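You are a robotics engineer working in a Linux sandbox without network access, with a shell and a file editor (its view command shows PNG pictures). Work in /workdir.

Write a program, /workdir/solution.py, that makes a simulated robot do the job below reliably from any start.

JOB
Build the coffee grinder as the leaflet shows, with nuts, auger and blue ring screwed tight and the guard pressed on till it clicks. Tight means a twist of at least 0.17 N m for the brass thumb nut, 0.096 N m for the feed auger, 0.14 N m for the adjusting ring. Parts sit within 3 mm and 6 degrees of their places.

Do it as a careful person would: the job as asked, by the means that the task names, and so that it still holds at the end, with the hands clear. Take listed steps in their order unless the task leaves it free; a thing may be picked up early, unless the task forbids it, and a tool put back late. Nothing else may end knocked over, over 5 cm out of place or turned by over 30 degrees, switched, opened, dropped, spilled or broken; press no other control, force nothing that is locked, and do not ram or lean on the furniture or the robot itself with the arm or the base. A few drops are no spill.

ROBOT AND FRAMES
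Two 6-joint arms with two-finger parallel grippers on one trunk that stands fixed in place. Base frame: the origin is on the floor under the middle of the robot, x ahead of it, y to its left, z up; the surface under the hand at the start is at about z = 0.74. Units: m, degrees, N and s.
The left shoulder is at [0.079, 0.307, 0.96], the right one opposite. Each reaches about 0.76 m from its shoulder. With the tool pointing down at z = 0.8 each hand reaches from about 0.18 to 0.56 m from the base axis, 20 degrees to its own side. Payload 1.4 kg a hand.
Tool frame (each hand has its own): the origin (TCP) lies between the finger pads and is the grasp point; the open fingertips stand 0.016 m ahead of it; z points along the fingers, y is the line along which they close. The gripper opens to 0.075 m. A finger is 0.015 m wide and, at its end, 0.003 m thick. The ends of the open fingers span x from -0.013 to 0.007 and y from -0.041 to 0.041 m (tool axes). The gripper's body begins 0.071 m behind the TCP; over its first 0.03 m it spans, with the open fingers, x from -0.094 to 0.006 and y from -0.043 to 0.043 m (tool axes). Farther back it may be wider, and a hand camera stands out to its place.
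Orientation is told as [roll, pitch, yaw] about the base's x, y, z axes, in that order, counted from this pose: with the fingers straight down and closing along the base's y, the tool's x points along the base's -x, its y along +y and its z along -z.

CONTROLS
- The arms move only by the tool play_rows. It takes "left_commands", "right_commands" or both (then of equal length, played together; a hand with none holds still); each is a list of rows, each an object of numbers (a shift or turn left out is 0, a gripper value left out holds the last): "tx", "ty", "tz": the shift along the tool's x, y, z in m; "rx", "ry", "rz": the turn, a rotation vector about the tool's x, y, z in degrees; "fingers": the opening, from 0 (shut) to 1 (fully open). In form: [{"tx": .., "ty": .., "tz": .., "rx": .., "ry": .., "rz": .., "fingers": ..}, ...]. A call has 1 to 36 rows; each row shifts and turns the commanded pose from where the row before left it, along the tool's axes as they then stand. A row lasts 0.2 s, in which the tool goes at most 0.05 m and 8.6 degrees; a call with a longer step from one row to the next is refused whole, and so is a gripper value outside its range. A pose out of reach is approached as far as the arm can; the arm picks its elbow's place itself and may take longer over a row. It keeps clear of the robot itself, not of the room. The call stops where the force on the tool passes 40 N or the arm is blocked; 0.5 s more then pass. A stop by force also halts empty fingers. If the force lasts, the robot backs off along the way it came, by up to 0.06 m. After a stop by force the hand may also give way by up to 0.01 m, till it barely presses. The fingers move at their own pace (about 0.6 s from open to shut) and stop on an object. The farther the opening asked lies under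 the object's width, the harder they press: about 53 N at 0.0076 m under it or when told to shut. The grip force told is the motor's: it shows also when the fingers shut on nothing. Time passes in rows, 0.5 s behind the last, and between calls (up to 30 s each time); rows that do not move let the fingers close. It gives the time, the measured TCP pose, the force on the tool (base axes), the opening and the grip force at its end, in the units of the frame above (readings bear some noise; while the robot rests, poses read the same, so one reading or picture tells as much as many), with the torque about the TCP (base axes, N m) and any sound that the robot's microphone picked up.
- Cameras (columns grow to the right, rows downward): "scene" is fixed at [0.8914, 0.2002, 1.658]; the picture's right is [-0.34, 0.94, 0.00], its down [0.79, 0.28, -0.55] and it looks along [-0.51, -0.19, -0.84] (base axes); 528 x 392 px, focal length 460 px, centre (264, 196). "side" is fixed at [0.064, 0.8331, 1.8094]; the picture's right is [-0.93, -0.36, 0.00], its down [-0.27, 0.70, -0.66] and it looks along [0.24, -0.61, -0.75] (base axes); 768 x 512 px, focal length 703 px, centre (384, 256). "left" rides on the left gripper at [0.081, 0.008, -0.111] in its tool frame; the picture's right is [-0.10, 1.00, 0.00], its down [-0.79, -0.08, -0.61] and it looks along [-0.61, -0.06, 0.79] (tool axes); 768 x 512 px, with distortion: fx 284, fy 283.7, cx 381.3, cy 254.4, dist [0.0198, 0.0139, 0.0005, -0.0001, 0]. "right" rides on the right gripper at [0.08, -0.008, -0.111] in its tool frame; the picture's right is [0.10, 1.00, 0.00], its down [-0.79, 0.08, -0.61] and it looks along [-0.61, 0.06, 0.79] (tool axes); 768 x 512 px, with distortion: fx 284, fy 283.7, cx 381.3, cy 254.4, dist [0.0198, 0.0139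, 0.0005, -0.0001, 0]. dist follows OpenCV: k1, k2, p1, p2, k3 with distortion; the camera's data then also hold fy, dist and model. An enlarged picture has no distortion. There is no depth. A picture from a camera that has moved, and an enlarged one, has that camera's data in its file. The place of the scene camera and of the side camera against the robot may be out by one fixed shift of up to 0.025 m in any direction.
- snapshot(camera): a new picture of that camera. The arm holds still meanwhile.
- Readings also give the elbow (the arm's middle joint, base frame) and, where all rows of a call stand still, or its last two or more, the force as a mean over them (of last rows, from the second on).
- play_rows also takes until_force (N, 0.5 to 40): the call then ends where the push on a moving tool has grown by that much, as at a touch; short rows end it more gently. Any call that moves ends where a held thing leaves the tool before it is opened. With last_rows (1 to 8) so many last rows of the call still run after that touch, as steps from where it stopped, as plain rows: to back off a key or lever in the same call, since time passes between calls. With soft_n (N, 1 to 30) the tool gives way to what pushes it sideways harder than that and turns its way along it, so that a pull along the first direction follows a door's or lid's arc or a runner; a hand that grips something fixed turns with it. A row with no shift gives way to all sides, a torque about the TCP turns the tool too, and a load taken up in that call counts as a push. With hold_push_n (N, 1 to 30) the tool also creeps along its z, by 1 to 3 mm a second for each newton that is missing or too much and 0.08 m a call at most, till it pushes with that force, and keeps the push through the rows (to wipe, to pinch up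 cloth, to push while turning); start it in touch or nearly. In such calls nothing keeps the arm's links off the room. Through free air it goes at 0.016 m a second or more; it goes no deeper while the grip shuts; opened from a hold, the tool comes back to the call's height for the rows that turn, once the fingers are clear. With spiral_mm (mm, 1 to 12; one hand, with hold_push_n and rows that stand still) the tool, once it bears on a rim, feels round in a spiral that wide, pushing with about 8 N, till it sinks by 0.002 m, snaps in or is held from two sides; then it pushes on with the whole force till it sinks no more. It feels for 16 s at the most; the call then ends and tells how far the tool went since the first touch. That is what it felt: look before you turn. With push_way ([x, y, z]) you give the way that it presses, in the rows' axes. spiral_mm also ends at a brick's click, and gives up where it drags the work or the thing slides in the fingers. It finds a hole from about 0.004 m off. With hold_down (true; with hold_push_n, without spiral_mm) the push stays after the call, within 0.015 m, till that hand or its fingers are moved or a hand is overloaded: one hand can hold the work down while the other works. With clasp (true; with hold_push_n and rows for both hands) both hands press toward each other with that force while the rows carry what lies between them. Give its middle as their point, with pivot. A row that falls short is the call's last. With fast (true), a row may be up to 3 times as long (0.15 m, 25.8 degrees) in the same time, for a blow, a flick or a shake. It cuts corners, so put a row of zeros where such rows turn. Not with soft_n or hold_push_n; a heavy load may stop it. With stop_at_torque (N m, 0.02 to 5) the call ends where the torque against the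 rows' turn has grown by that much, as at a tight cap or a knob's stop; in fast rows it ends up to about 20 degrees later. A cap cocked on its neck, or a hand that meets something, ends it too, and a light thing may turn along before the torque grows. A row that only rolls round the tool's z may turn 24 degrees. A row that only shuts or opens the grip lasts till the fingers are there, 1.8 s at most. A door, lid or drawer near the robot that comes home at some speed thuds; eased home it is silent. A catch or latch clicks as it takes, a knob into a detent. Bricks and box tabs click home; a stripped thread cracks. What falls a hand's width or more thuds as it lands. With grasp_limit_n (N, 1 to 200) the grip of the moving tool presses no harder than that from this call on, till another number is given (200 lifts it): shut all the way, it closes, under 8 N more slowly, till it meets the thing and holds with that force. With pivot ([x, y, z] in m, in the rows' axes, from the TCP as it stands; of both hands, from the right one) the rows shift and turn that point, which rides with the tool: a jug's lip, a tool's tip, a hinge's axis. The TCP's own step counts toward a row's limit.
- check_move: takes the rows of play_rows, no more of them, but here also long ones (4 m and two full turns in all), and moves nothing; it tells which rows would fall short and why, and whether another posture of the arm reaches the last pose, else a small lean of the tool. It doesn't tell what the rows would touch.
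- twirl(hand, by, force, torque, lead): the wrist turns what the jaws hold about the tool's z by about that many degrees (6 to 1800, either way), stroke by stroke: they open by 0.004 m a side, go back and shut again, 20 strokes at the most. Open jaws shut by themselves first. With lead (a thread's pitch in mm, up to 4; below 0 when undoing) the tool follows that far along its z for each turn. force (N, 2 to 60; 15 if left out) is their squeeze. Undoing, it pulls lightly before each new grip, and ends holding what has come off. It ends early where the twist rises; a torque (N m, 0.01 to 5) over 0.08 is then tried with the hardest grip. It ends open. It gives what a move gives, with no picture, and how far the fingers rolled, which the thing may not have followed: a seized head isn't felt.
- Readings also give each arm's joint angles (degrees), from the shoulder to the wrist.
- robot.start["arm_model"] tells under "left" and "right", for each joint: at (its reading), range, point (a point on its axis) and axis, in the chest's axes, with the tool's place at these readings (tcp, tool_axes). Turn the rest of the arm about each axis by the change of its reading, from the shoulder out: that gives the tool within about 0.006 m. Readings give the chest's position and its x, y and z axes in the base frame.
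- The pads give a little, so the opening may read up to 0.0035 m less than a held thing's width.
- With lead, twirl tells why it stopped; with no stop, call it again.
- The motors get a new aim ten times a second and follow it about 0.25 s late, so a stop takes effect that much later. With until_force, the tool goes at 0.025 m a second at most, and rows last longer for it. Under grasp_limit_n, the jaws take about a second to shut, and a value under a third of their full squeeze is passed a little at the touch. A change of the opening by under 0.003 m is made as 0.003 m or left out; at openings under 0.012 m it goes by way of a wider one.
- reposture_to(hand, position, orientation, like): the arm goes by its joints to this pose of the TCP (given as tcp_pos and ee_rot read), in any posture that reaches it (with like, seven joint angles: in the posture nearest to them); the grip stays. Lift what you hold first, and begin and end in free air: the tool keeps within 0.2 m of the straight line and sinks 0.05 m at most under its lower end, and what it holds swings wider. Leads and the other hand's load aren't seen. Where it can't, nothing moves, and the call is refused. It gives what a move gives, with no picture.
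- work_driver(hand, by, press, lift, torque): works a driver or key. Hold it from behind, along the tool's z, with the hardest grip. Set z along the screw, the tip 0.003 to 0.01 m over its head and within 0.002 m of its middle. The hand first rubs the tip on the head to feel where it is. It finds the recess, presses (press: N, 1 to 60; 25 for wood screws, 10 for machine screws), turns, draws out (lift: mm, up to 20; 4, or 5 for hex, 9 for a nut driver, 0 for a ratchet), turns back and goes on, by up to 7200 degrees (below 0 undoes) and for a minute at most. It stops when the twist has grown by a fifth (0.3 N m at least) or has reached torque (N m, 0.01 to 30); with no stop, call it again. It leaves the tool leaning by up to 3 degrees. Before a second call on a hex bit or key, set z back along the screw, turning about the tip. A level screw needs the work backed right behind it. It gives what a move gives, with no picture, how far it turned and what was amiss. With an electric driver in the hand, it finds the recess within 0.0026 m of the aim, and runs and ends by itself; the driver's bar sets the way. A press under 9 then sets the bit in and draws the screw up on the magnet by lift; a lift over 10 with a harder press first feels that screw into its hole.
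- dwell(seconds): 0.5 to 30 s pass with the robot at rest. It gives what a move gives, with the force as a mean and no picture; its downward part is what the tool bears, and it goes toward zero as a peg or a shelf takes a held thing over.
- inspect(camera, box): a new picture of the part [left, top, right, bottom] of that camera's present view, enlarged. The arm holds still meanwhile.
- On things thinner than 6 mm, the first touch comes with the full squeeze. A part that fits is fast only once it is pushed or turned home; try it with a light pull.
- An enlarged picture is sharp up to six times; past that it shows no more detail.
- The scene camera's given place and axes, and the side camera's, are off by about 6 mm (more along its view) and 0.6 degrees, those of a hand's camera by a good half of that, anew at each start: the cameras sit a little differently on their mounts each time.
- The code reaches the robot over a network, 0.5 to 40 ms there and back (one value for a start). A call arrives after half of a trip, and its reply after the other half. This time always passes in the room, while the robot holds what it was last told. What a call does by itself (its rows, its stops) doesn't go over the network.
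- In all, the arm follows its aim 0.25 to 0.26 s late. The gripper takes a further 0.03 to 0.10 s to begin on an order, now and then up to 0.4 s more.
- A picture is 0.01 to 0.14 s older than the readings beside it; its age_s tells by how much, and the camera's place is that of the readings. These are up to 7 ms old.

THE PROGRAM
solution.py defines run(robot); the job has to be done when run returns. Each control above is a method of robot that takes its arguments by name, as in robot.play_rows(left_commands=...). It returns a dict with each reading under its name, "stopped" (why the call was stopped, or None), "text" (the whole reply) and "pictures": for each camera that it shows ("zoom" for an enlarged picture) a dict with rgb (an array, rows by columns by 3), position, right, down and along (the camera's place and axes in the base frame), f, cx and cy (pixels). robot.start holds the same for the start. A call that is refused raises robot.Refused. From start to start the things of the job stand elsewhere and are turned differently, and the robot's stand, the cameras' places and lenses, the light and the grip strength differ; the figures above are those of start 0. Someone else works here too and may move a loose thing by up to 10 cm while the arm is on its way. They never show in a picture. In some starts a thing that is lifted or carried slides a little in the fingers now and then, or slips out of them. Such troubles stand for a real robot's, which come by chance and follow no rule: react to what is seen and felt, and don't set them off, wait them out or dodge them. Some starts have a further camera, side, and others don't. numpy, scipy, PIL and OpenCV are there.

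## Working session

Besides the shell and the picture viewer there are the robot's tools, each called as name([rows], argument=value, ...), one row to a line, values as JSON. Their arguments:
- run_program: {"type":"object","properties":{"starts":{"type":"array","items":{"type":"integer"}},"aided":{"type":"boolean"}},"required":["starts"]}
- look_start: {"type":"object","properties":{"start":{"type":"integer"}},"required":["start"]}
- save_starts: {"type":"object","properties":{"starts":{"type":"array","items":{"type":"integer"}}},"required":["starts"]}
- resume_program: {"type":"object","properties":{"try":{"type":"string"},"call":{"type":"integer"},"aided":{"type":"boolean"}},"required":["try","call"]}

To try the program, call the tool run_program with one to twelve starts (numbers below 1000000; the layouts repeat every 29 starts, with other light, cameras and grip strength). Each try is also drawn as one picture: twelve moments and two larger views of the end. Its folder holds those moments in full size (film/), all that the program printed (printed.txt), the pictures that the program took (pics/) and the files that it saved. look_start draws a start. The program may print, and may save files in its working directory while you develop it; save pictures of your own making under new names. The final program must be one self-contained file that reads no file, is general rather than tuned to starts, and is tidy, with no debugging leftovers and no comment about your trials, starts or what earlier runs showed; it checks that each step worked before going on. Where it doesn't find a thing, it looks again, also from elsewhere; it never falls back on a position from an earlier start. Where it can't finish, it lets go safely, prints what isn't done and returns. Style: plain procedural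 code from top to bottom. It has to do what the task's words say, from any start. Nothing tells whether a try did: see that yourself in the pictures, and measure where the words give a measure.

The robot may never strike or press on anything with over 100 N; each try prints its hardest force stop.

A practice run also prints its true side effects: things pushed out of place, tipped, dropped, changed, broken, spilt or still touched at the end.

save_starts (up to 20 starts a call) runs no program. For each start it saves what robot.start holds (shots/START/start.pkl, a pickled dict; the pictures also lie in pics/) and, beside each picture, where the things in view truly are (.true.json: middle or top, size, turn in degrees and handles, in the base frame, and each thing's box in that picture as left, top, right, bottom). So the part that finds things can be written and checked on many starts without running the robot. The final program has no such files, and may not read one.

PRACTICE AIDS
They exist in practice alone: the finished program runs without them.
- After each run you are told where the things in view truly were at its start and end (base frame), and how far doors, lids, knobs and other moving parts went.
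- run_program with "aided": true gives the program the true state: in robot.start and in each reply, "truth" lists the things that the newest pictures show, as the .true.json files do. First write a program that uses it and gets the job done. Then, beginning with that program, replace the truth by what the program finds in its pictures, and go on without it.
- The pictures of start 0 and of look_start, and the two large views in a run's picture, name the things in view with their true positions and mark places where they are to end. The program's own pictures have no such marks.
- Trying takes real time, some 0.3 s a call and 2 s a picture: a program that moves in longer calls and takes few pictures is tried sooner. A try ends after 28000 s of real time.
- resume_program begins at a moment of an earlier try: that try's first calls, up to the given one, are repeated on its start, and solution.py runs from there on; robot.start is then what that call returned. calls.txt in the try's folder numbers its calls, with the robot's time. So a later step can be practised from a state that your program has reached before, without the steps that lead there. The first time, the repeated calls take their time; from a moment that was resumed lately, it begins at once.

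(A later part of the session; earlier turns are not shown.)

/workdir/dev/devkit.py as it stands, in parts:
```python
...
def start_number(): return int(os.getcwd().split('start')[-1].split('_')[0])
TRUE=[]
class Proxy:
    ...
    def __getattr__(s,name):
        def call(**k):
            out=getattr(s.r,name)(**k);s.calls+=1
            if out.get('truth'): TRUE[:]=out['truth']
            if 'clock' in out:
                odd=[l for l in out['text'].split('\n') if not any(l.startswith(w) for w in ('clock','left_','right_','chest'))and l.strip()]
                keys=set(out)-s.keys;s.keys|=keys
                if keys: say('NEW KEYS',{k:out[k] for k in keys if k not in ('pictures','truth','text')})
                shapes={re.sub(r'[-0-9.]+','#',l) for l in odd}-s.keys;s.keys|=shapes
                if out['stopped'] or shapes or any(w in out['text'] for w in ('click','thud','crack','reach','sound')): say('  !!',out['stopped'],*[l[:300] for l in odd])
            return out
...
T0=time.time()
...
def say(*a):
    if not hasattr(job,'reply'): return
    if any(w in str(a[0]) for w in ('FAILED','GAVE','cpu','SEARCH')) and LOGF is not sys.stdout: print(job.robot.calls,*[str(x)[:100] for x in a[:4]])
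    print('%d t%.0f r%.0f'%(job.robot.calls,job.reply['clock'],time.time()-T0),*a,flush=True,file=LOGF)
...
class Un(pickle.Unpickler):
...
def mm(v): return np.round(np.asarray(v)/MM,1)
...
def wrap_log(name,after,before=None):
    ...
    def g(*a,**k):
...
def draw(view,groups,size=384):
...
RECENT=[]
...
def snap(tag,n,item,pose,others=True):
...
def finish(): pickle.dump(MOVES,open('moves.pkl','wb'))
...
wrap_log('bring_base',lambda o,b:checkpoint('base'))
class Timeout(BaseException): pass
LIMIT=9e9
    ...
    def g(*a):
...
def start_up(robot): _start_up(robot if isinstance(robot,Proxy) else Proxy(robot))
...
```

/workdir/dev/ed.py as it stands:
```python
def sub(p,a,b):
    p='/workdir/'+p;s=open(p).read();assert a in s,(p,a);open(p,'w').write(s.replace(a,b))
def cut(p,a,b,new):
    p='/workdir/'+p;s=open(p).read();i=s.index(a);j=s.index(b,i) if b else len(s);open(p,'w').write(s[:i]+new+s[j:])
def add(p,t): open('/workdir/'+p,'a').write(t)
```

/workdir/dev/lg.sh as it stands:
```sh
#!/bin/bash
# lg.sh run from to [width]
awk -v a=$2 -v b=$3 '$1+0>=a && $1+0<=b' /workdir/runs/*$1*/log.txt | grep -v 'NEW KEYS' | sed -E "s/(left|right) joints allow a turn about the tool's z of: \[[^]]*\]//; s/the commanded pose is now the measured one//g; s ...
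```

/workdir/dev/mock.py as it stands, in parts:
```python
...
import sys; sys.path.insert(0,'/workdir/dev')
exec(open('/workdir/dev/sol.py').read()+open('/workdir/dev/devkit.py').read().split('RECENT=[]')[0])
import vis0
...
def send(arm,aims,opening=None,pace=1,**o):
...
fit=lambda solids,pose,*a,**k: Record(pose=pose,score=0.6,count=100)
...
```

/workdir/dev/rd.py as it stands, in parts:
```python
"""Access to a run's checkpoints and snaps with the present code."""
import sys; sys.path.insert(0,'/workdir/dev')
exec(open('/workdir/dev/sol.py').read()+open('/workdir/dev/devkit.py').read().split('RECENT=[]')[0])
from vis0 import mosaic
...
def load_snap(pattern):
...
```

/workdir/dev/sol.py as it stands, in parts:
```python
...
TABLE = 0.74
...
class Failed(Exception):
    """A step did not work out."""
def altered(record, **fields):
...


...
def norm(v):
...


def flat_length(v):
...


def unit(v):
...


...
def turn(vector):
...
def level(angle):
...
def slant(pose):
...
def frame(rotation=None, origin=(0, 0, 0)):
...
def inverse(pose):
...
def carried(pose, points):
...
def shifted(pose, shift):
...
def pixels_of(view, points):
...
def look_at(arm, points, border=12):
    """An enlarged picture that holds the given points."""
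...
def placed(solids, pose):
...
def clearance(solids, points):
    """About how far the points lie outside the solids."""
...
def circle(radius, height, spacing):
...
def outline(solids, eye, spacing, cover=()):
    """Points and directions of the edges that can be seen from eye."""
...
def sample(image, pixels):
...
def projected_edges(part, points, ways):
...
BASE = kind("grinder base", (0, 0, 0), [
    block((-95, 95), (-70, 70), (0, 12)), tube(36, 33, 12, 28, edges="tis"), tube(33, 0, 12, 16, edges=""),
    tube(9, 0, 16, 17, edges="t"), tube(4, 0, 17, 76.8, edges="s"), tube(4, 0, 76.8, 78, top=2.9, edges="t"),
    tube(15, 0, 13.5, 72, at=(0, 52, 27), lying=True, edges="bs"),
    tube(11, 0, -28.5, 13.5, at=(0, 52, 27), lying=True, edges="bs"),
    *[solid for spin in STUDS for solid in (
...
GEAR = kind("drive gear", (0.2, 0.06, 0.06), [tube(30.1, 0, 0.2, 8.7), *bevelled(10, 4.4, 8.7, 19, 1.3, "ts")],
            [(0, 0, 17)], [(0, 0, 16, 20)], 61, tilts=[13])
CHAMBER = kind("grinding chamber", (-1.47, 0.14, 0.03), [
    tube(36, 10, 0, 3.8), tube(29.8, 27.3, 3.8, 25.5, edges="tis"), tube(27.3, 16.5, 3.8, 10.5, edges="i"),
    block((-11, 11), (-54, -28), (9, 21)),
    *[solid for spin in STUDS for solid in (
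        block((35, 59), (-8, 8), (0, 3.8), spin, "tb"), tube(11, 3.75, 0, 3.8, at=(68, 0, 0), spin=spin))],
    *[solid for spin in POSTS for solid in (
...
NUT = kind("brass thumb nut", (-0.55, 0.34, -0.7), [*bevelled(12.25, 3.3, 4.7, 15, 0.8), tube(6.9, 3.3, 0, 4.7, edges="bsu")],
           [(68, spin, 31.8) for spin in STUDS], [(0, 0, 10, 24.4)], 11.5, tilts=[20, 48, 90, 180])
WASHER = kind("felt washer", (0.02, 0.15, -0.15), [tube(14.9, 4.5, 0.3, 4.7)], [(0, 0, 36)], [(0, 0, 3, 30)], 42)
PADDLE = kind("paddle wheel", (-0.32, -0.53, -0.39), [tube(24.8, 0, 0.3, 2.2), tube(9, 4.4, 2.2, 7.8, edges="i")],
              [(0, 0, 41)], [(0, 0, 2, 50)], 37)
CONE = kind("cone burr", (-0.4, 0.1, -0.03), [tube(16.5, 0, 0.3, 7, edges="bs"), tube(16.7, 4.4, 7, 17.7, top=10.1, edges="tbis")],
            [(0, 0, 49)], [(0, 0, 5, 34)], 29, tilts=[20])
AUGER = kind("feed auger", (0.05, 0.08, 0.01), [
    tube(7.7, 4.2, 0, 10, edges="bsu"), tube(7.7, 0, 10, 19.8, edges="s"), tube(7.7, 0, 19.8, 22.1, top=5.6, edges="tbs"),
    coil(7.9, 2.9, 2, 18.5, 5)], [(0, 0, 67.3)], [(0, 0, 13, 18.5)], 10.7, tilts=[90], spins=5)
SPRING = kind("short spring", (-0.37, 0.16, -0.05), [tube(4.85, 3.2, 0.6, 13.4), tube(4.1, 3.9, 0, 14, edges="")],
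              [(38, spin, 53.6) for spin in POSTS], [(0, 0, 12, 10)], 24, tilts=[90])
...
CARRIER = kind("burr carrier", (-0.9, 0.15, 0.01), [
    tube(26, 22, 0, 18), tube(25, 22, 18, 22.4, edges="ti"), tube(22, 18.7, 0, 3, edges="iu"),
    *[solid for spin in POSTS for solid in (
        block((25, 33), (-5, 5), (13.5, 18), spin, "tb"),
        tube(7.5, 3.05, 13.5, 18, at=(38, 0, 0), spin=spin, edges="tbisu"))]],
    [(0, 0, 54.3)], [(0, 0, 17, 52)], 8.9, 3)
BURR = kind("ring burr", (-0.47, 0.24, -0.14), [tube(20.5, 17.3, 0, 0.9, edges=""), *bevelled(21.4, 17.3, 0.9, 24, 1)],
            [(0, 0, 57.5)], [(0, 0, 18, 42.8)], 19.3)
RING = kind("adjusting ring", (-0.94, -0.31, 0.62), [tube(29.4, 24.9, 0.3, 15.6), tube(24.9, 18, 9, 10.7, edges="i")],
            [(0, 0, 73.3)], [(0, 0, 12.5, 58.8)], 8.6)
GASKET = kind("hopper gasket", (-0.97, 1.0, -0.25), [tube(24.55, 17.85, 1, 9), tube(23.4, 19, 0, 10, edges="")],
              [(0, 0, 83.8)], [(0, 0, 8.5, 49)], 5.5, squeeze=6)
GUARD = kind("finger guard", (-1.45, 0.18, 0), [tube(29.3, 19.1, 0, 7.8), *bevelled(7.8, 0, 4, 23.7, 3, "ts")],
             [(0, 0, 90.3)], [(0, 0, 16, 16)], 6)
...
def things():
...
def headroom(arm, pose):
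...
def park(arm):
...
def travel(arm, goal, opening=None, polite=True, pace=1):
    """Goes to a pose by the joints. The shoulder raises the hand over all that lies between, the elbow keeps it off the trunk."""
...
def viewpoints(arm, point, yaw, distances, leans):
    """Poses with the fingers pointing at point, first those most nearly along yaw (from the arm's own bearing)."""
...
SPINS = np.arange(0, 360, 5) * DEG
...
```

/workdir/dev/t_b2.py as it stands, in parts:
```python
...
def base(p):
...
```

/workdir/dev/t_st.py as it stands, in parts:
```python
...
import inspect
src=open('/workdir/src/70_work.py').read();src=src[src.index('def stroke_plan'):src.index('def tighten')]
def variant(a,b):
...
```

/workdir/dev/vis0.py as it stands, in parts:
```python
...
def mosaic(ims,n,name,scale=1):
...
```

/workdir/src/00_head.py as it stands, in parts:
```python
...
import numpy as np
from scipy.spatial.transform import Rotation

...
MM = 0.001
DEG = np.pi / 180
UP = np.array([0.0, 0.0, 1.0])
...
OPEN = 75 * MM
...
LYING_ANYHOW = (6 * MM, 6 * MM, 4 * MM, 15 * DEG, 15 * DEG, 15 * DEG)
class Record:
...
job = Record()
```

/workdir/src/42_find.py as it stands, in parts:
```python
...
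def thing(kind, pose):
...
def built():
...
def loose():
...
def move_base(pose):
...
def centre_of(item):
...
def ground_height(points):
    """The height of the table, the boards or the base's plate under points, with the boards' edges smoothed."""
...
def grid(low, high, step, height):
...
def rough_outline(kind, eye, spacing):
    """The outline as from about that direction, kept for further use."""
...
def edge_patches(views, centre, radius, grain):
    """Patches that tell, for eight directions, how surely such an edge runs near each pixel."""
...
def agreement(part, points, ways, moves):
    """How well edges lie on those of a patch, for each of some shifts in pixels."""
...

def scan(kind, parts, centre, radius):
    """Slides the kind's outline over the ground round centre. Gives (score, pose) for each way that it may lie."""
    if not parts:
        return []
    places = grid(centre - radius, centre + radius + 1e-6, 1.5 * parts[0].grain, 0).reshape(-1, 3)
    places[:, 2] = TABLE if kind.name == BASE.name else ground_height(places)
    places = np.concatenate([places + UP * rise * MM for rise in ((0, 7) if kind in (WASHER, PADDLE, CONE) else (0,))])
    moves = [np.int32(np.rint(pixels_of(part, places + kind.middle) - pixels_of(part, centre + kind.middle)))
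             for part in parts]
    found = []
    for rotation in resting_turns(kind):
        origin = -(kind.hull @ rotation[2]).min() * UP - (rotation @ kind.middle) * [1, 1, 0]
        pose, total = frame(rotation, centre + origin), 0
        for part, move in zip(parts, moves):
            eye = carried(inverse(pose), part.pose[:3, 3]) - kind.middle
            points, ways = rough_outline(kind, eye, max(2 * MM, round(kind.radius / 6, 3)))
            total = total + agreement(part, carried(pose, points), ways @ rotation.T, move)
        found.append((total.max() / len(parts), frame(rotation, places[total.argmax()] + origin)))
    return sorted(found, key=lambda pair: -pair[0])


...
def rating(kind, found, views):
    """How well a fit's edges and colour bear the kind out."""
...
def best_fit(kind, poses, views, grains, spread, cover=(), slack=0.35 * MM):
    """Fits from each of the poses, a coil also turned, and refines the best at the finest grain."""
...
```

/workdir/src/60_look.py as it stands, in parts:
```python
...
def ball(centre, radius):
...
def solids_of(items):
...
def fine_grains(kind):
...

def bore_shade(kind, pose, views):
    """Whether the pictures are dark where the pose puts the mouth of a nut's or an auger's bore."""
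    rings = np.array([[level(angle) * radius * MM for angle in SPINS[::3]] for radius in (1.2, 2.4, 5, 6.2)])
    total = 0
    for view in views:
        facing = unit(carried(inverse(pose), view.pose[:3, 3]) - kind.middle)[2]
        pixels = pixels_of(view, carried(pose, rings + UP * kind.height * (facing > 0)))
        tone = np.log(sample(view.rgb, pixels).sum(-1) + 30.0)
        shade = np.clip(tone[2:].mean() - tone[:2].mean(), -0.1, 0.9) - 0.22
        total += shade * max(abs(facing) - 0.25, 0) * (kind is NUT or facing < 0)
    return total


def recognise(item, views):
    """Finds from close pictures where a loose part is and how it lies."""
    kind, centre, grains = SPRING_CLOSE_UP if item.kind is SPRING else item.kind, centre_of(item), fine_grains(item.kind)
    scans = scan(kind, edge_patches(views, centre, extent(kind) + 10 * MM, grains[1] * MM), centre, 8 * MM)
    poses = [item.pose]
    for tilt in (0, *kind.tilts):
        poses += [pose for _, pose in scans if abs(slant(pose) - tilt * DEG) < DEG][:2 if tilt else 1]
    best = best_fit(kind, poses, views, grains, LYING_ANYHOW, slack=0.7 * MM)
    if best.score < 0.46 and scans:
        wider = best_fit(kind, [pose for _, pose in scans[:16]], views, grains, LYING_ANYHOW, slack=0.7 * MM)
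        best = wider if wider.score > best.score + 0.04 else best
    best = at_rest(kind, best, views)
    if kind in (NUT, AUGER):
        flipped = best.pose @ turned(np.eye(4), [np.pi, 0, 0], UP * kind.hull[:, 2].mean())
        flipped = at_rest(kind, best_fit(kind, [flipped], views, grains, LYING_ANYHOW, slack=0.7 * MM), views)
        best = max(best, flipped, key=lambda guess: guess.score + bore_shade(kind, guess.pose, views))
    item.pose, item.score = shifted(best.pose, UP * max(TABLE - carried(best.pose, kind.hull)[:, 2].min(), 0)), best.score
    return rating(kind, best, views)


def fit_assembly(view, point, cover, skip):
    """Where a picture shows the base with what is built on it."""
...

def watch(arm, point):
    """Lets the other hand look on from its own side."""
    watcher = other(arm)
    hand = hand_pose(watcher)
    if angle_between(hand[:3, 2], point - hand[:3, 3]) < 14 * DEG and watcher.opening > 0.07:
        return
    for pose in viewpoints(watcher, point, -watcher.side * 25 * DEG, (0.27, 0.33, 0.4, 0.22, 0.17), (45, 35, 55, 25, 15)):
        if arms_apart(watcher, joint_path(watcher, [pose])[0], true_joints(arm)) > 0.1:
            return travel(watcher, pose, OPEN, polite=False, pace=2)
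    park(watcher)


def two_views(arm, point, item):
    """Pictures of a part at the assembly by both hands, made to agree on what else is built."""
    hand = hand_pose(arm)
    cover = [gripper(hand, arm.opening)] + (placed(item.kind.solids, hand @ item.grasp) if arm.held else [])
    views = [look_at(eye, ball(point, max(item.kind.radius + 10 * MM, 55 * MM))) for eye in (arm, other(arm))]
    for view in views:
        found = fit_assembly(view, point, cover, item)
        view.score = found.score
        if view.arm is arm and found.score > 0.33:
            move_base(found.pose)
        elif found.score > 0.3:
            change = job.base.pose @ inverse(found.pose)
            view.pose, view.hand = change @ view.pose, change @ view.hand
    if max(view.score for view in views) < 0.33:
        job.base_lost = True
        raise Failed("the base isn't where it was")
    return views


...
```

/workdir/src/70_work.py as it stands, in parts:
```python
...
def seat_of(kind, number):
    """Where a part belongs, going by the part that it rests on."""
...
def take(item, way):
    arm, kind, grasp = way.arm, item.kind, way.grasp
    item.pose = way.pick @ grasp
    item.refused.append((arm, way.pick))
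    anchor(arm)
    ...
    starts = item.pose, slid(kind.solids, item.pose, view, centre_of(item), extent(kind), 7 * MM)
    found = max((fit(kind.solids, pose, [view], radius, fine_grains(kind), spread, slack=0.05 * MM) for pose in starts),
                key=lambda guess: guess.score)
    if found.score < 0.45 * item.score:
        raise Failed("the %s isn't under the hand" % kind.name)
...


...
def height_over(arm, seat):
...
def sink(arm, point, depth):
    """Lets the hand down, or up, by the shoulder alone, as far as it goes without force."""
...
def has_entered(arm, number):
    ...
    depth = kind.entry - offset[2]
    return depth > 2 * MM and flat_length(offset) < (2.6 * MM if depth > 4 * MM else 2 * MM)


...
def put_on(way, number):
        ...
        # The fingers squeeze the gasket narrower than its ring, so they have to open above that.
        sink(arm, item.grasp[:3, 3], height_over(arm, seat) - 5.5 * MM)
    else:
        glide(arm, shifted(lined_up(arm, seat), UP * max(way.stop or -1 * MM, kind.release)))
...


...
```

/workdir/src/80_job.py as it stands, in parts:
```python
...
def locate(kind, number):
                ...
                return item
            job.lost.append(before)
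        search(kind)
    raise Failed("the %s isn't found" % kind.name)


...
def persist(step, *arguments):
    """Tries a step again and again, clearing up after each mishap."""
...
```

```bash
cd /workdir; dev/lg.sh 031_start169 874 900 170; python3 dev/st_screw.py 031 | tail -12; grep -h "!!" runs/031_*/log.txt | sed -E 's/^[0-9]+ t[0-9]+ r[0-9]+ +//; s/[-0-9.]+/#/g' | cut -c1-150 | sort | uniq -c | sort -rn | head
```

```text
874 settle 2 moves from [-6.2 -1.3 1.2] to 2.8 [-5.8 -0.6 -1. ] [ 1.94 2.79 -0.22]
875 shut F [-0.1 -0.9 -0.1] T [-0.02 -0.03 0.01] open 59.2 grip 7
876 !! stopped in row 3 (right hand): the torque grew by the amount asked; stopped in row 3 (right hand): the torque grew by the amount asked; 
878 stroke True F [ 0.3 0.6 -0.1] T [ 0.04 0 -0.03] open 59.2 grip 7 2
882 seated adjusting ring h 0.1 sc 0.60 [0.49 0.6 ] [ 0.3 -0.4 0.7] tilt 0.1 spin -0.1 
884 settle 2 moves from [ 1.9 -1.5 -2. ] to 1.2 [ 0.2 1.3 -0.9] [-1.43 -1.79 -0.85]
885 shut F [-0.4 0.4 0 ] T [0.02 0.01 0 ] open 58.6 grip 38
889 tighten True steps [(np.float64(1.4), 0.21), (np.float64(2.6), 0.4)]
893 seated adjusting ring h 0.1 sc 0.64 [0.51 0.56] [-0.3 -0.1 0.7] tilt 0.5 spin -0.1 
893 CHECKPOINT adjusting ring cpu 186
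898 study hopper gasket 0.70 moved [ 1.7 -0.1 0 ] at [ 400.2 -304.2 753.4] tilt 0
898 take hopper gasket r c2.2 [l10 r0 y-1]->[l10 r0 y0] stop 2 w49 g[ 1. 0 21.] to [397 -20 843]
89 333 nut l run 170 lean 0: h5.8 h3.7 .h2.3 ....h0.5 .S-69 h-0.0 TT[17 0.38] h0.1 CC
89 551 auger l run 210 lean 0: h3.3 ..S-195 h0.7 TF[35 -0.02] S-26 h-0.5 TT[8 0.25] h-0.4 CC
89 922 ring l run 210 lean 0: h4.1 ..<18h> S-177 h0.0 TT[2 0.45] h-0.1 CC
93 242 nut l run 195 lean 0: h7.2 h5.0 h2.9 ...h0.7 S-18 h0.5 TT[20 0.37] h0.9 CC
93 417 nut l run 165 lean 20: h6.7 h4.5 h2.7 ....h1.1 .S-160 h0.1 TT[24 0.36] h0.7 CC
93 652 auger l run 210 lean 0: h4.6 .h2.0 .S-8 h1.4 TT[30 0.23] h0.8 CC
93 997 ring l run 210 lean 0: h4.6 .<17h> S-173 h0.4 TT[2 0.44] h0.5 CC
95 225 nut l run 180 lean 10: h6.4 h4.5 h2.5 ....h0.3 S-76 h0.3 TT[14 0.38] h0.3 CC
95 388 nut l run 210 lean 20: h5.9 h4.0 .h1.4 ..S-168 h-2.7 TT[30 0.43] h0.1 CC
95 633 auger l run 210 lean 0: h4.1 .S-9 h1.6 TF[33 -0.03] .<14h> S-137 h0.1 TT[8 0.28] h0.1 CC
95 957 ring l run 210 lean 0: h4.5 ..h0.4 S-2 h0.4 TT[2 0.32] h0.7 CC

     31 !! stopped in row # (left hand): the torque grew by the amount asked; the commanded pose is now the measured one left joints allow a turn about the to
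     16 !! stopped in row # (right hand): the torque grew by the amount asked; the commanded pose is now the measured one right joints allow a turn about the 
     12 !! None right joints allow a turn about the tool's z of: [#, #]
     12 !! None left joints allow a turn about the tool's z of: [#, #]
      7 !! stopped in row # (left hand): the held thing left the tool; the commanded pose is now the measured one left joints allow a turn about the tool's z 
      7 !! None left joints allow a turn about the tool's z of: [#, #] heard: snap
      4 !! stopped in row # (right hand): the held thing left the tool; the commanded pose is now the measured one right joints allow a turn about the tool's 
      3 !! None right joints allow a turn about the tool's z of: [#, #] heard: snap
      1 !! stopped (right hand): the held thing left the tool; the commanded pose is now the measured one stopped (right hand): the held thing left the tool; 
```

```bash
cd /workdir/dev; cat > /tmp/e1.py <<'EOF'
import sys; sys.path.insert(0,'/workdir/dev')
from ed import *
L='src/60_look.py'
s=open('/workdir/'+L).read()
a=s.index('def bore_shade'); b=s.index('def recognise')
s=s[:a]+'''def bore_shade(kind, pose, views):
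    """Whether the pictures are dark where the pose puts the mouth of a nut's or an auger's bore, and not on the auger's dome."""
    rings = np.array([level(angle) * radius * MM for radius in (1.2, 2.6, 5.1, 6.2) for angle in SPINS[::3]])
    slips = np.mgrid[-1:2, -1:2, -4:5].reshape(3, -1, 1).T.swapaxes(0, 1) * MM * (kind is AUGER)
    total = 0
    for view in views:
        facing = unit(carried(inverse(pose), view.pose[:3, 3]) - kind.middle)[2]
        pixels = pixels_of(view, carried(pose, slips + rings + UP * kind.height * (facing > 0)))
        mouth, rim = np.split(np.log(sample(view.rgb, pixels).sum(-1) + 30.0), 2, 1)
        if kind is NUT:
            shade = np.clip(rim.mean() - mouth.mean(), -0.1, 0.9) - 0.22
        else:
            darkness = np.max(np.percentile(rim, 25, 1) - np.percentile(mouth, 75, 1))
            shade = -2 * np.sign(facing) * np.clip(darkness - 0.21, -0.15, 0.3)
        total += shade * max(abs(facing) - 0.25, 0)
    return total


'''+s[b:]
a=s.index('def watch(')
s=s[:a]+'''def align(view, found):
    """Shifts a view so that the assembly, as found in it, comes to lie where it is known to be."""
    change = job.base.pose @ inverse(found.pose)
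    view.pose, view.hand = change @ view.pose, change @ view.hand


def views_of_assembly():
    """Steep pictures of all that is built, by both hands, made to agree on it."""
    centre, views = job.base.pose[:3, 3] + UP * 35 * MM, []
    for arm in job.arms:
        for yaw in (35 * DEG, -35 * DEG):
            for pose in list(viewpoints(arm, centre, yaw, (0.14, 0.18), (5, 15, 25, 35, 45)))[:1]:
                travel(arm, pose, OPEN, pace=2)
                view = look_at(arm, ball(centre, 0.12))
                found = fit_assembly(view, centre, (), None)
                if found.score > 0.3:
                    align(view, found) if views else move_base(found.pose)
                    views.append(view)
        park(arm)
    return views


def relief(cells, step):
    """The height of the ground, or of what is built there, over a grid."""
    heights = np.float32(ground_height(cells))
    points = np.concatenate([carried(item.pose, item.kind.hull) for item in built()])
    np.maximum.at(heights, tuple(np.int32(np.rint((points - cells[0, 0])[:, :2] / step)).T), points[:, 2])
    return cv2.morphologyEx(heights, cv2.MORPH_CLOSE, np.ones((3, 3))) if step < 3.5 * MM else heights


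def landing_heights(body, heights, step):
    """For each cell of a relief, how high the middle of a body comes to lie that is let down there."""
    index = np.int32(np.rint(body[:, :2] / step))
    reach = np.abs(index).max()
    underside = np.ones((2 * reach + 1, 2 * reach + 1))
    np.minimum.at(underside, tuple((index + reach).T), body[:, 2])
    return -grey_erosion(-heights, footprint=underside < 1, structure=-underside, mode="nearest")


def perching_turns(kind):
    tilts = {0: (0, 12, 24, 38, 55, 72, 90), 1: (0, 14, 28), 3: (0, 14, 28, 45)}[kind.folds] + (120, 150, 180) * (kind in (NUT, AUGER))
    spins = {0: [0], 1: range(0, 360, 12), 3: range(0, 120, 15)}[kind.folds]
    return [turn(level(side) * tilt * DEG) @ turn(UP * spin * DEG) for tilt in tilts for spin in spins
            for side in np.linspace(0, 2 * np.pi, int(16 * np.sin(tilt * DEG) ** 0.5) or 1, endpoint=False)]


def perches(kind, views):
    """Lets a part's shape down on the assembly, everywhere and in many tilts. Gives the poses with the best outlines."""
    step, centre = max(1.8 * MM, kind.radius / 12), job.base.pose[:3, 3]
    cells = grid(centre - 0.135, centre + 0.135, step, 0)
    heights, parts = relief(cells, step), edge_patches(views, centre + UP * 35 * MM, 0.19, step / 1.5)
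    for part in parts:
        pixels, normals = projected_edges(part, *outline(solids_of(built()), part.pose[:3, 3], 1.5 * part.grain))
        for way, seen in enumerate(part.maps):
            known = np.zeros_like(part.free)
            for pixel in np.int32(np.rint(pixels[np.abs(normals @ level(way * np.pi / 8)[:2]) > 0.85])).tolist():
                cv2.circle(known, pixel, 1, 1, -1)
            seen[known > 0] = np.minimum(seen[known > 0], 0.1)
    body = np.concatenate([grid(-kind.radius * np.ones(2), kind.radius * np.ones(2), step / 2, z).reshape(-1, 3)
                           for z in np.arange(0.5 * MM, kind.height, step / 2)])
    body, found = body[clearance(kind.solids, body) < -0.3 * MM] - kind.middle, []
    for rotation in perching_turns(kind):
        cells[..., 2] = landing_heights(body @ rotation.T, heights, step)
        for tile in [tile.reshape(-1, 3) for band in np.array_split(cells, 6) for tile in np.array_split(band, 6, 1)]:
            middles = np.concatenate([tile, tile - UP * 3.5 * MM])
            pose = frame(rotation, middles.mean(0) - rotation @ kind.middle)
            scores = sum(outline_scores(kind, pose, part, pixel_moves(part, middles, middles.mean(0))) for part in parts)
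            found.append((scores.max() / len(parts), shifted(pose, middles[scores.argmax()] - middles.mean(0))))
    return sorted(found, key=lambda pair: -pair[0])


def best_perch(kind, views):
    """The likeliest pose of a loose part on or beside the assembly."""
    cover, scans, found = solids_of(built()), [], []
    for score, pose in perches(kind, views)[:1500]:
        if len(scans) < 80 and sum(norm((pose - rival)[:3, 3]) < 8 * MM + kind.radius / 3 for _, rival in scans) < 5:
            scans.append((rating(kind, Record(score=score, pose=pose), views), pose))
    for _, pose in sorted(scans, key=lambda pair: -pair[0])[:12]:
        guess = best_fit(kind, [pose], views, (2, 1.3, 0.8), LYING_ANYHOW, cover, 0.5 * MM)
        sunk = np.mean(clearance(cover, carried(guess.pose, kind.hull)) < -1.5 * MM)
        guess.rating = rating(kind, guess, views) - 2 * sunk
        found.append(guess)
    return max(found, key=lambda guess: guess.rating)


def find_perched(kind):
    """Looks whether a part that is lost has come to lie on the assembly or close beside it."""
    views = views_of_assembly()
    found = best_perch(kind, views) if len(views) > 1 else None
    if found is None or found.rating < 0.22:
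        return False
    item = thing(kind, found.pose)
    known = [rival for rival in loose() if rival.kind is kind]
    job.things = [rival for rival in job.things if rival not in known or
                  rival.score > 0 and norm(centre_of(rival) - centre_of(item)) > 10 * MM] + [item]
    return True


'''+s[a:]
open('/workdir/'+L,'w').write(s)
sub(L,'''            change = job.base.pose @ inverse(found.pose)
            view.pose, view.hand = change @ view.pose, change @ view.hand
    if max(''','''            align(view, found)
    if max(''')
F='src/42_find.py'
sub(F,'''def scan(kind, parts, centre, radius):''','''def pixel_moves(part, points, start):
    return np.int32(np.rint(pixels_of(part, points) - pixels_of(part, start)))


def outline_scores(kind, pose, part, moves):
    eye = carried(inverse(pose), part.pose[:3, 3]) - kind.middle
    points, ways = rough_outline(kind, eye, max(2 * MM, round(kind.radius / 6, 3)))
    return agreement(part, carried(pose, points), ways @ pose[:3, :3].T, moves)


def scan(kind, parts, centre, radius):''')
sub(F,'''    moves = [np.int32(np.rint(pixels_of(part, places + kind.middle) - pixels_of(part, centre + kind.middle)))
             for part in parts]
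    found = []
''','''    moves, found = [pixel_moves(part, places + kind.middle, centre + kind.middle) for part in parts], []
''')
sub(F,'''        pose, total = frame(rotation, centre + origin), 0
        for part, move in zip(parts, moves):
            eye = carried(inverse(pose), part.pose[:3, 3]) - kind.middle
            points, ways = rough_outline(kind, eye, max(2 * MM, round(kind.radius / 6, 3)))
            total = total + agreement(part, carried(pose, points), ways @ rotation.T, move)
''','''        total = sum(outline_scores(kind, frame(rotation, centre + origin), part, move) for part, move in zip(parts, moves))
''')
sub('src/00_head.py','from scipy.spatial','from scipy.ndimage import grey_erosion\nfrom scipy.spatial')
W='src/70_work.py'
sub(W,'''        sink(arm, item.grasp[:3, 3], height_over(arm, seat) - 5.5 * MM)
''','''        for height in (5.5 * MM, 4.5 * MM, 5.5 * MM):
            sink(arm, item.grasp[:3, 3], height_over(arm, seat) - height)
''')
sub(W,'''    return depth > 2 * MM and flat_length(offset) < (2.6 * MM if depth > 4 * MM else 2 * MM)''','''    return depth > 2 * MM and flat_length(offset) < np.interp(depth / MM, (3.5, 4, 6), (2, 2.6, 3.3)) * MM''')
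EOF
python3 /tmp/e1.py; cd ..; python3 dev/build.py; cat > dev/t_pe.py <<'EOF'
from rd import *
for pat,kind in (('031_start202/ov/119_',GEAR),('031_start182/ov/1476_',GASKET)):
    S=load_snap(pat);views=S.views
    for v in views:
        f=fit_assembly(v,job.base.pose[:3,3]+UP*0.03,(),None);print('asm',f.score);align(v,f)
    t=time.process_time();P=perches(kind,views);print('time',time.process_time()-t)
    for sc,p in P[:5]: print('%.2f'%sc,mm(carried(p,kind.middle)),int(slant(p)/DEG))
    t=time.process_time();g=best_perch(kind,views);print(g.rating,g.score,g.count,mm(carried(g.pose,kind.middle)),slant(g.pose)/DEG,time.process_time()-t)
    it=thing(kind,g.pose);print('recognise',recognise(it,views),mm(centre_of(it)),slant(it.pose)/DEG)
    globals().setdefault('ims',[]).extend(draw(v,[(placed(kind.solids,g.pose),solids_of(built()),(255,0,255))]) for v in views)
mosaic(ims,2,'v',0.7)
EOF
sed -i "s/split('RECENT=\[\]')/split('RECENT=[]')/" dev/rd.py; rm -f pics/v.png; cd dev; python3 t_pe.py
```

```text
asm 0.5755663404233116
asm 0.6617260437618059
time 3.9516561359999995
0.52 [418.8 135.  777.4] 12
0.52 [418.8 135.  777.5] 11
0.52 [418.8 135.  775.2] 0
0.50 [418.8 135.  776.6] 11
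0.49 [418.8 135.  776.8] 11
0.7326513798731772 0.7536183897099032 258 [419.6 132.9 777.3] 0.5532674783473887 4.256590247000001
recognise 0.5898894871822736 [419.4 132.9 777.9] 0.20329788800700008
asm 0.5659805153641265
asm 0.5825483157460959
time 4.852078076
0.41 [456.1  58.1 838.2] 12
0.41 [452.   45.8 832.2] 11
0.40 [456.1  54.  835.2] 11
0.40 [452.   49.9 836. ] 12
0.39 [454.   58.1 832.9] 24
0.6596210544573476 0.8649216776201559 213 [453.4  55.5 831.6] 6.582384226659401 5.574602647000001
recognise 0.5711853546853173 [453.2  56.2 832.6] 6.22502599216118
```

View /workdir/pics/v.png

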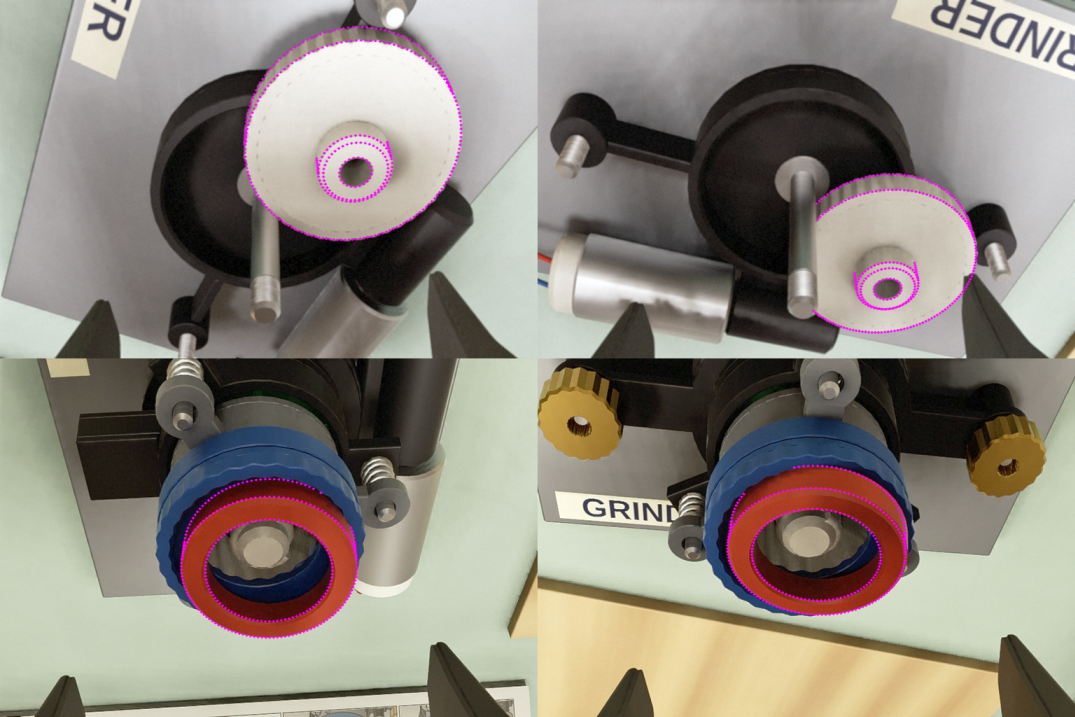

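```bash
cd /workdir/dev; cat > /tmp/e2.py <<'EOF'
import sys; sys.path.insert(0,'/workdir/dev')
from ed import *
L='src/60_look.py'
s=open('/workdir/'+L).read()
a=s.index('def find_perched'); b=s.index('def watch(')
s=s[:a]+'''def find_perched(kind):
    """A lost part that has come to lie on the assembly or close beside it, or None."""
    views = views_of_assembly()
    found = best_perch(kind, views) if len(views) > 1 else None
    if found is None or found.rating < 0.3:
        return None
    item = altered(thing(kind, found.pose), score=found.score)
    job.things = [rival for rival in job.things if rival.kind is not kind or rival.seat is not None
                  or norm(centre_of(rival) - centre_of(item)) > 10 * MM] + [item]
    for offset in [(item.pose - seat_of(kind, number))[:3, 3] for number in range(len(kind.seats))]:
        if flat_length(offset) < 2 * MM and abs(offset[2] - kind.entry / 2) < kind.entry / 2 + 2 * MM and slant(item.pose) < 5 * DEG:
            item.seat = inverse(job.base.pose) @ item.pose
            raise Failed("the %s has come to lie on its place" % kind.name)
    return item


'''+s[b:]
open('/workdir/'+L,'w').write(s)
sub(L,'''        guess.rating = rating(kind, guess, views) - 2 * sunk
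''','''        misses = sum(item.kind is kind and norm((item.pose - guess.pose)[:3, 3]) < 6 * MM for item in job.lost)
        guess.rating = rating(kind, guess, views) - 2 * sunk - 0.08 * misses
''')
J='src/80_job.py'
sub(J,'''            job.lost.append(before)
        search(kind)
''','''            job.things.remove(item)
            job.lost.append(before)
        near = items and flat_length(centre_of(before) - job.base.pose[:3, 3]) < 0.16
        item = find_perched(kind) if near or attempt else None
        if item:
            return item
        search(kind)
''')
W='src/70_work.py'
sub(W,'''    found = max((fit(kind.solids, pose, [view], radius, fine_grains(kind), spread, slack=0.05 * MM) for pose in starts),
                key=lambda guess: guess.score)
''','''    cover = solids_of(each for each in built() if each is not item)
    found = max((fit(kind.solids, pose, [view], radius, fine_grains(kind), spread, cover, 0.05 * MM) for pose in starts),
                key=lambda guess: guess.score)
''')
EOF
python3 /tmp/e2.py; cd ..; python3 - <<'EOF'
p='/workdir/dev/devkit.py'
s=open(p).read()
s=s.replace("class Timeout(","""def truth_of(kind): return ['%s t%s'%(mm(t['centre']),t['tilt']) for t in TRUE if t['name']==kind.name]
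def _perch(out,b,kind,views):
    say('PERCH',kind.name,'r %.2f sc %.2f n %d'%(out.rating,out.score,out.count),mm(carried(out.pose,kind.middle)),'tilt %.0f'%(slant(out.pose)/DEG),'base',mm(job.base.pose[:3,3]),'views',len(views),'TRUE',truth_of(kind),truth_of(BASE),'cpu %.0f'%(time.process_time()-b))
    keep=RECENT[:];RECENT[:]=views;snap('perch',len(views),thing(kind,out.pose),out.pose);RECENT[:]=keep
wrap_log('best_perch',_perch,lambda *a:time.process_time())
class Timeout(""",1)
s=s.replace("('FAILED','GAVE','cpu','SEARCH')","('FAILED','GAVE','cpu')")
open(p,'w').write(s)
EOF
cat > dev/x9.py <<'EOF'
PLANS=[[(GEAR,1),(CHAMBER,1),(WASHER,1),(PADDLE,1),(CONE,1),(AUGER,1)],
       [(GEAR,1),(CHAMBER,0),(NUT,1),(SPRING,1),(CARRIER,1)],
       [(CHAMBER,0),(SPRING,0),(CARRIER,0),(BURR,1),(RING,1),(GASKET,1),(GUARD,1)]]
_put_on,_screw,_search,DROPS=put_on,screw,search,{}
def put_on(way,number):
    arm=way.arm;item=arm.held;kind=item.kind
    if not DROPS.get((kind.name,number)): return _put_on(way,number)
    DROPS[kind.name,number]=0
    back=unit((item.home-way.place@way.grasp)[:3,3]*[1,1,0])
    off=back*RNG.uniform(0.008,0.06)+RNG.normal(size=3)*[0.008,0.008,0]
    goal=shifted(way.place@way.grasp@inverse(item.grasp),UP*(kind.entry+12*MM)+off)
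    goal=shifted(goal,UP*max(0,12*MM-headroom(arm,goal)))
    travel(arm,goal)
    say('DROP',kind.name,mm(off),'height',mm((goal@item.grasp)[2,3]-TABLE))
    send(arm,[arm.aim],arm.width+10*MM);send(arm,[arm.aim],0,may_stop=True)
    raise Failed('dropped on purpose')
def screw(item,number): return _screw(item,number) if item.kind is RING else 0.0
def search(kind):
    if time.time()-T0>LIMIT or job.tours>4: raise Timeout()
    _search(kind)
def run(robot):
    global LIMIT,RNG
    LIMIT,n=1900,start_number();RNG=np.random.default_rng(n)
    try:
        start_up(robot);persist(survey);persist(bring_base)
        for kind,drop in PLANS[n%3]:
            for number in range(len(kind.seats)):
                DROPS[kind.name,number]=drop;persist(fit_part,kind,number)
    except (Timeout,Failed) as e: say('GAVE UP',e)
    finally: say('cpu %.0f'%time.process_time());finish()
EOF
python3 dev/build.py devkit.py x9.py; cd dev; python3 t_au.py | awk '{print $1,$2,$3,$4,$5,$6,$9,$10,$11, ($5+$6>$10+$11)?"A":"B"}' | tr '\n' ';'; NOCHECK=1 timeout 200 python3 mock.py 4 | tail -3
```

```text
0 028_start101 548 A 0.58 +0.23 B 0.48 -0.23 A;1 028_start101 569 A 0.61 +0.22 B 0.43 -0.23 A;2 028_start108 715 A 0.65 +0.15 B 0.49 -0.17 A;3 028_start88 50 A 0.58 +0.22 B 0.47 -0.22 A;4 028_start95 513 A 0.70 +0.14 B 0.42 -0.13 A;5 028_start95 523 A 0.71 +0.15 B 0.48 -0.16 A;6 028_start95 533 A 0.70 +0.17 B 0.58 -0.17 A;7 029_start144 97 A 0.56 +0.23 B 0.51 -0.23 A;8 029_start144 1058 A 0.30 +0.09 B 0.32 -0.08 A;9 029_start144 1150 A 0.49 -0.29 B 0.52 +0.29 B;10 029_start144 1196 A 0.61 +0.31 B 0.55 -0.31 A;11 029_start95 617 A 0.63 +0.18 B 0.61 -0.18 A;12 029_start95 639 A 0.62 +0.19 B 0.55 -0.20 A;13 029_start95 687 A 0.61 +0.13 B 0.53 -0.13 A;14 030_start145 550 A 0.58 +0.18 B 0.45 -0.20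 A;15 030_start146 50 A 0.41 -0.22 B 0.45 +0.20 B;16 030_start146 631 A 0.72 +0.13 B 0.54 -0.13 A;17 030_start151 50 A 0.64 +0.27 B 0.49 -0.26 A;18 031_start182 638 A 0.66 +0.17 B 0.59 -0.18 A;19 031_start182 660 A 0.60 -0.19 B 0.58 +0.19 B;20 031_start182 705 A 0.62 +0.25 B 0.56 -0.25 A;21 031_start182 820 A 0.60 -0.25 B 0.60 +0.25 B;22 031_start182 862 A 0.57 -0.25 B 0.61 +0.25 B;23 031_start182 904 A 0.57 -0.25 B 0.61 +0.25 B;24 031_start182 1006 A 0.57 +0.27 B 0.54 -0.27 A;25 031_start188 541 A 0.56 +0.24 B 0.46 -0.24 A;26 031_start188 564 A 0.64 +0.23 B 0.47 -0.23 A;27 031_start188 589 A 0.61 +0.26 B 0.57 -0.25 A;28 031_start195 581 A 0.65 +0.16 B 0.56 -0.17 A;4 ['base [500.  62.] goal (array([396.,  48.]), np.float64(137.0))'] stagings 4 rows 2205 cpu 36 The grinder is built.
```

```bash
cd /workdir/dev; cat > t_au3.py <<'EOF'
from rd import *
import re
o=[]
for d in sorted(glob.glob('/workdir/runs/03*')):
    run=d.split('/')[-1]
    for m in re.finditer(r'^(\d+) t\d+ r\d+ study (feed auger|brass thumb nut) (-?\d\.\d\d) moved.*tilt (\d+)',open(d+'/log.txt').read(),re.M):
        if float(m[3])<0.3 or (m[2][0]=='f' and 45<int(m[4])<135): continue
        S=load_snap(f'{run}/ov/%03d_study'%int(m[1]));it=S.item;p=it.pose.copy();sh=bore_shade(it.kind,p,S.views);r=recognise(it,S.views)
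        o.append((m[2][0],round(sh,2)))
        if abs(slant(it.pose)-slant(p))>10*DEG: print('CHANGED',run,m[1],m[2],m[4],slant(it.pose)/DEG)
for k in 'fb': print(k,sorted(float(s) for a,s in o if a==k))
EOF
python3 t_au3.py
```

```text
f [0.15, 0.16, 0.19, 0.2, 0.21, 0.22, 0.23, 0.24, 0.24, 0.24, 0.24, 0.25, 0.25, 0.26, 0.27, 0.28, 0.28, 0.28, 0.28, 0.28, 0.28, 0.29, 0.3, 0.6, 0.61, 0.61, 0.61]
b [0.05, 0.07, 0.09, 0.14, 0.15, 0.16, 0.21, 0.24, 0.25, 0.34, 0.35, 0.36, 0.37, 0.42, 0.42, 0.45, 0.51, 0.55, 0.61, 0.61, 0.62, 0.62, 0.62, 0.62, 0.62, 0.62, 0.62, 0.62, 0.62, 0.62, 0.62, 0.62, 0.62, 0.62, 0.63, 0.63, 0.63, 0.63, 0.63, 0.63, 0.63, 0.63, 0.63, 0.64, 0.64, 0.64, 0.64, 0.64, 0.65, 0.65, 0.66, 0.67, 0.68, 0.69, 0.69, 0.69, 0.69, 0.69, 0.71, 0.71, 0.71, 0.75, 0.77, 0.79, 0.81, 0.82, 0.84]
```

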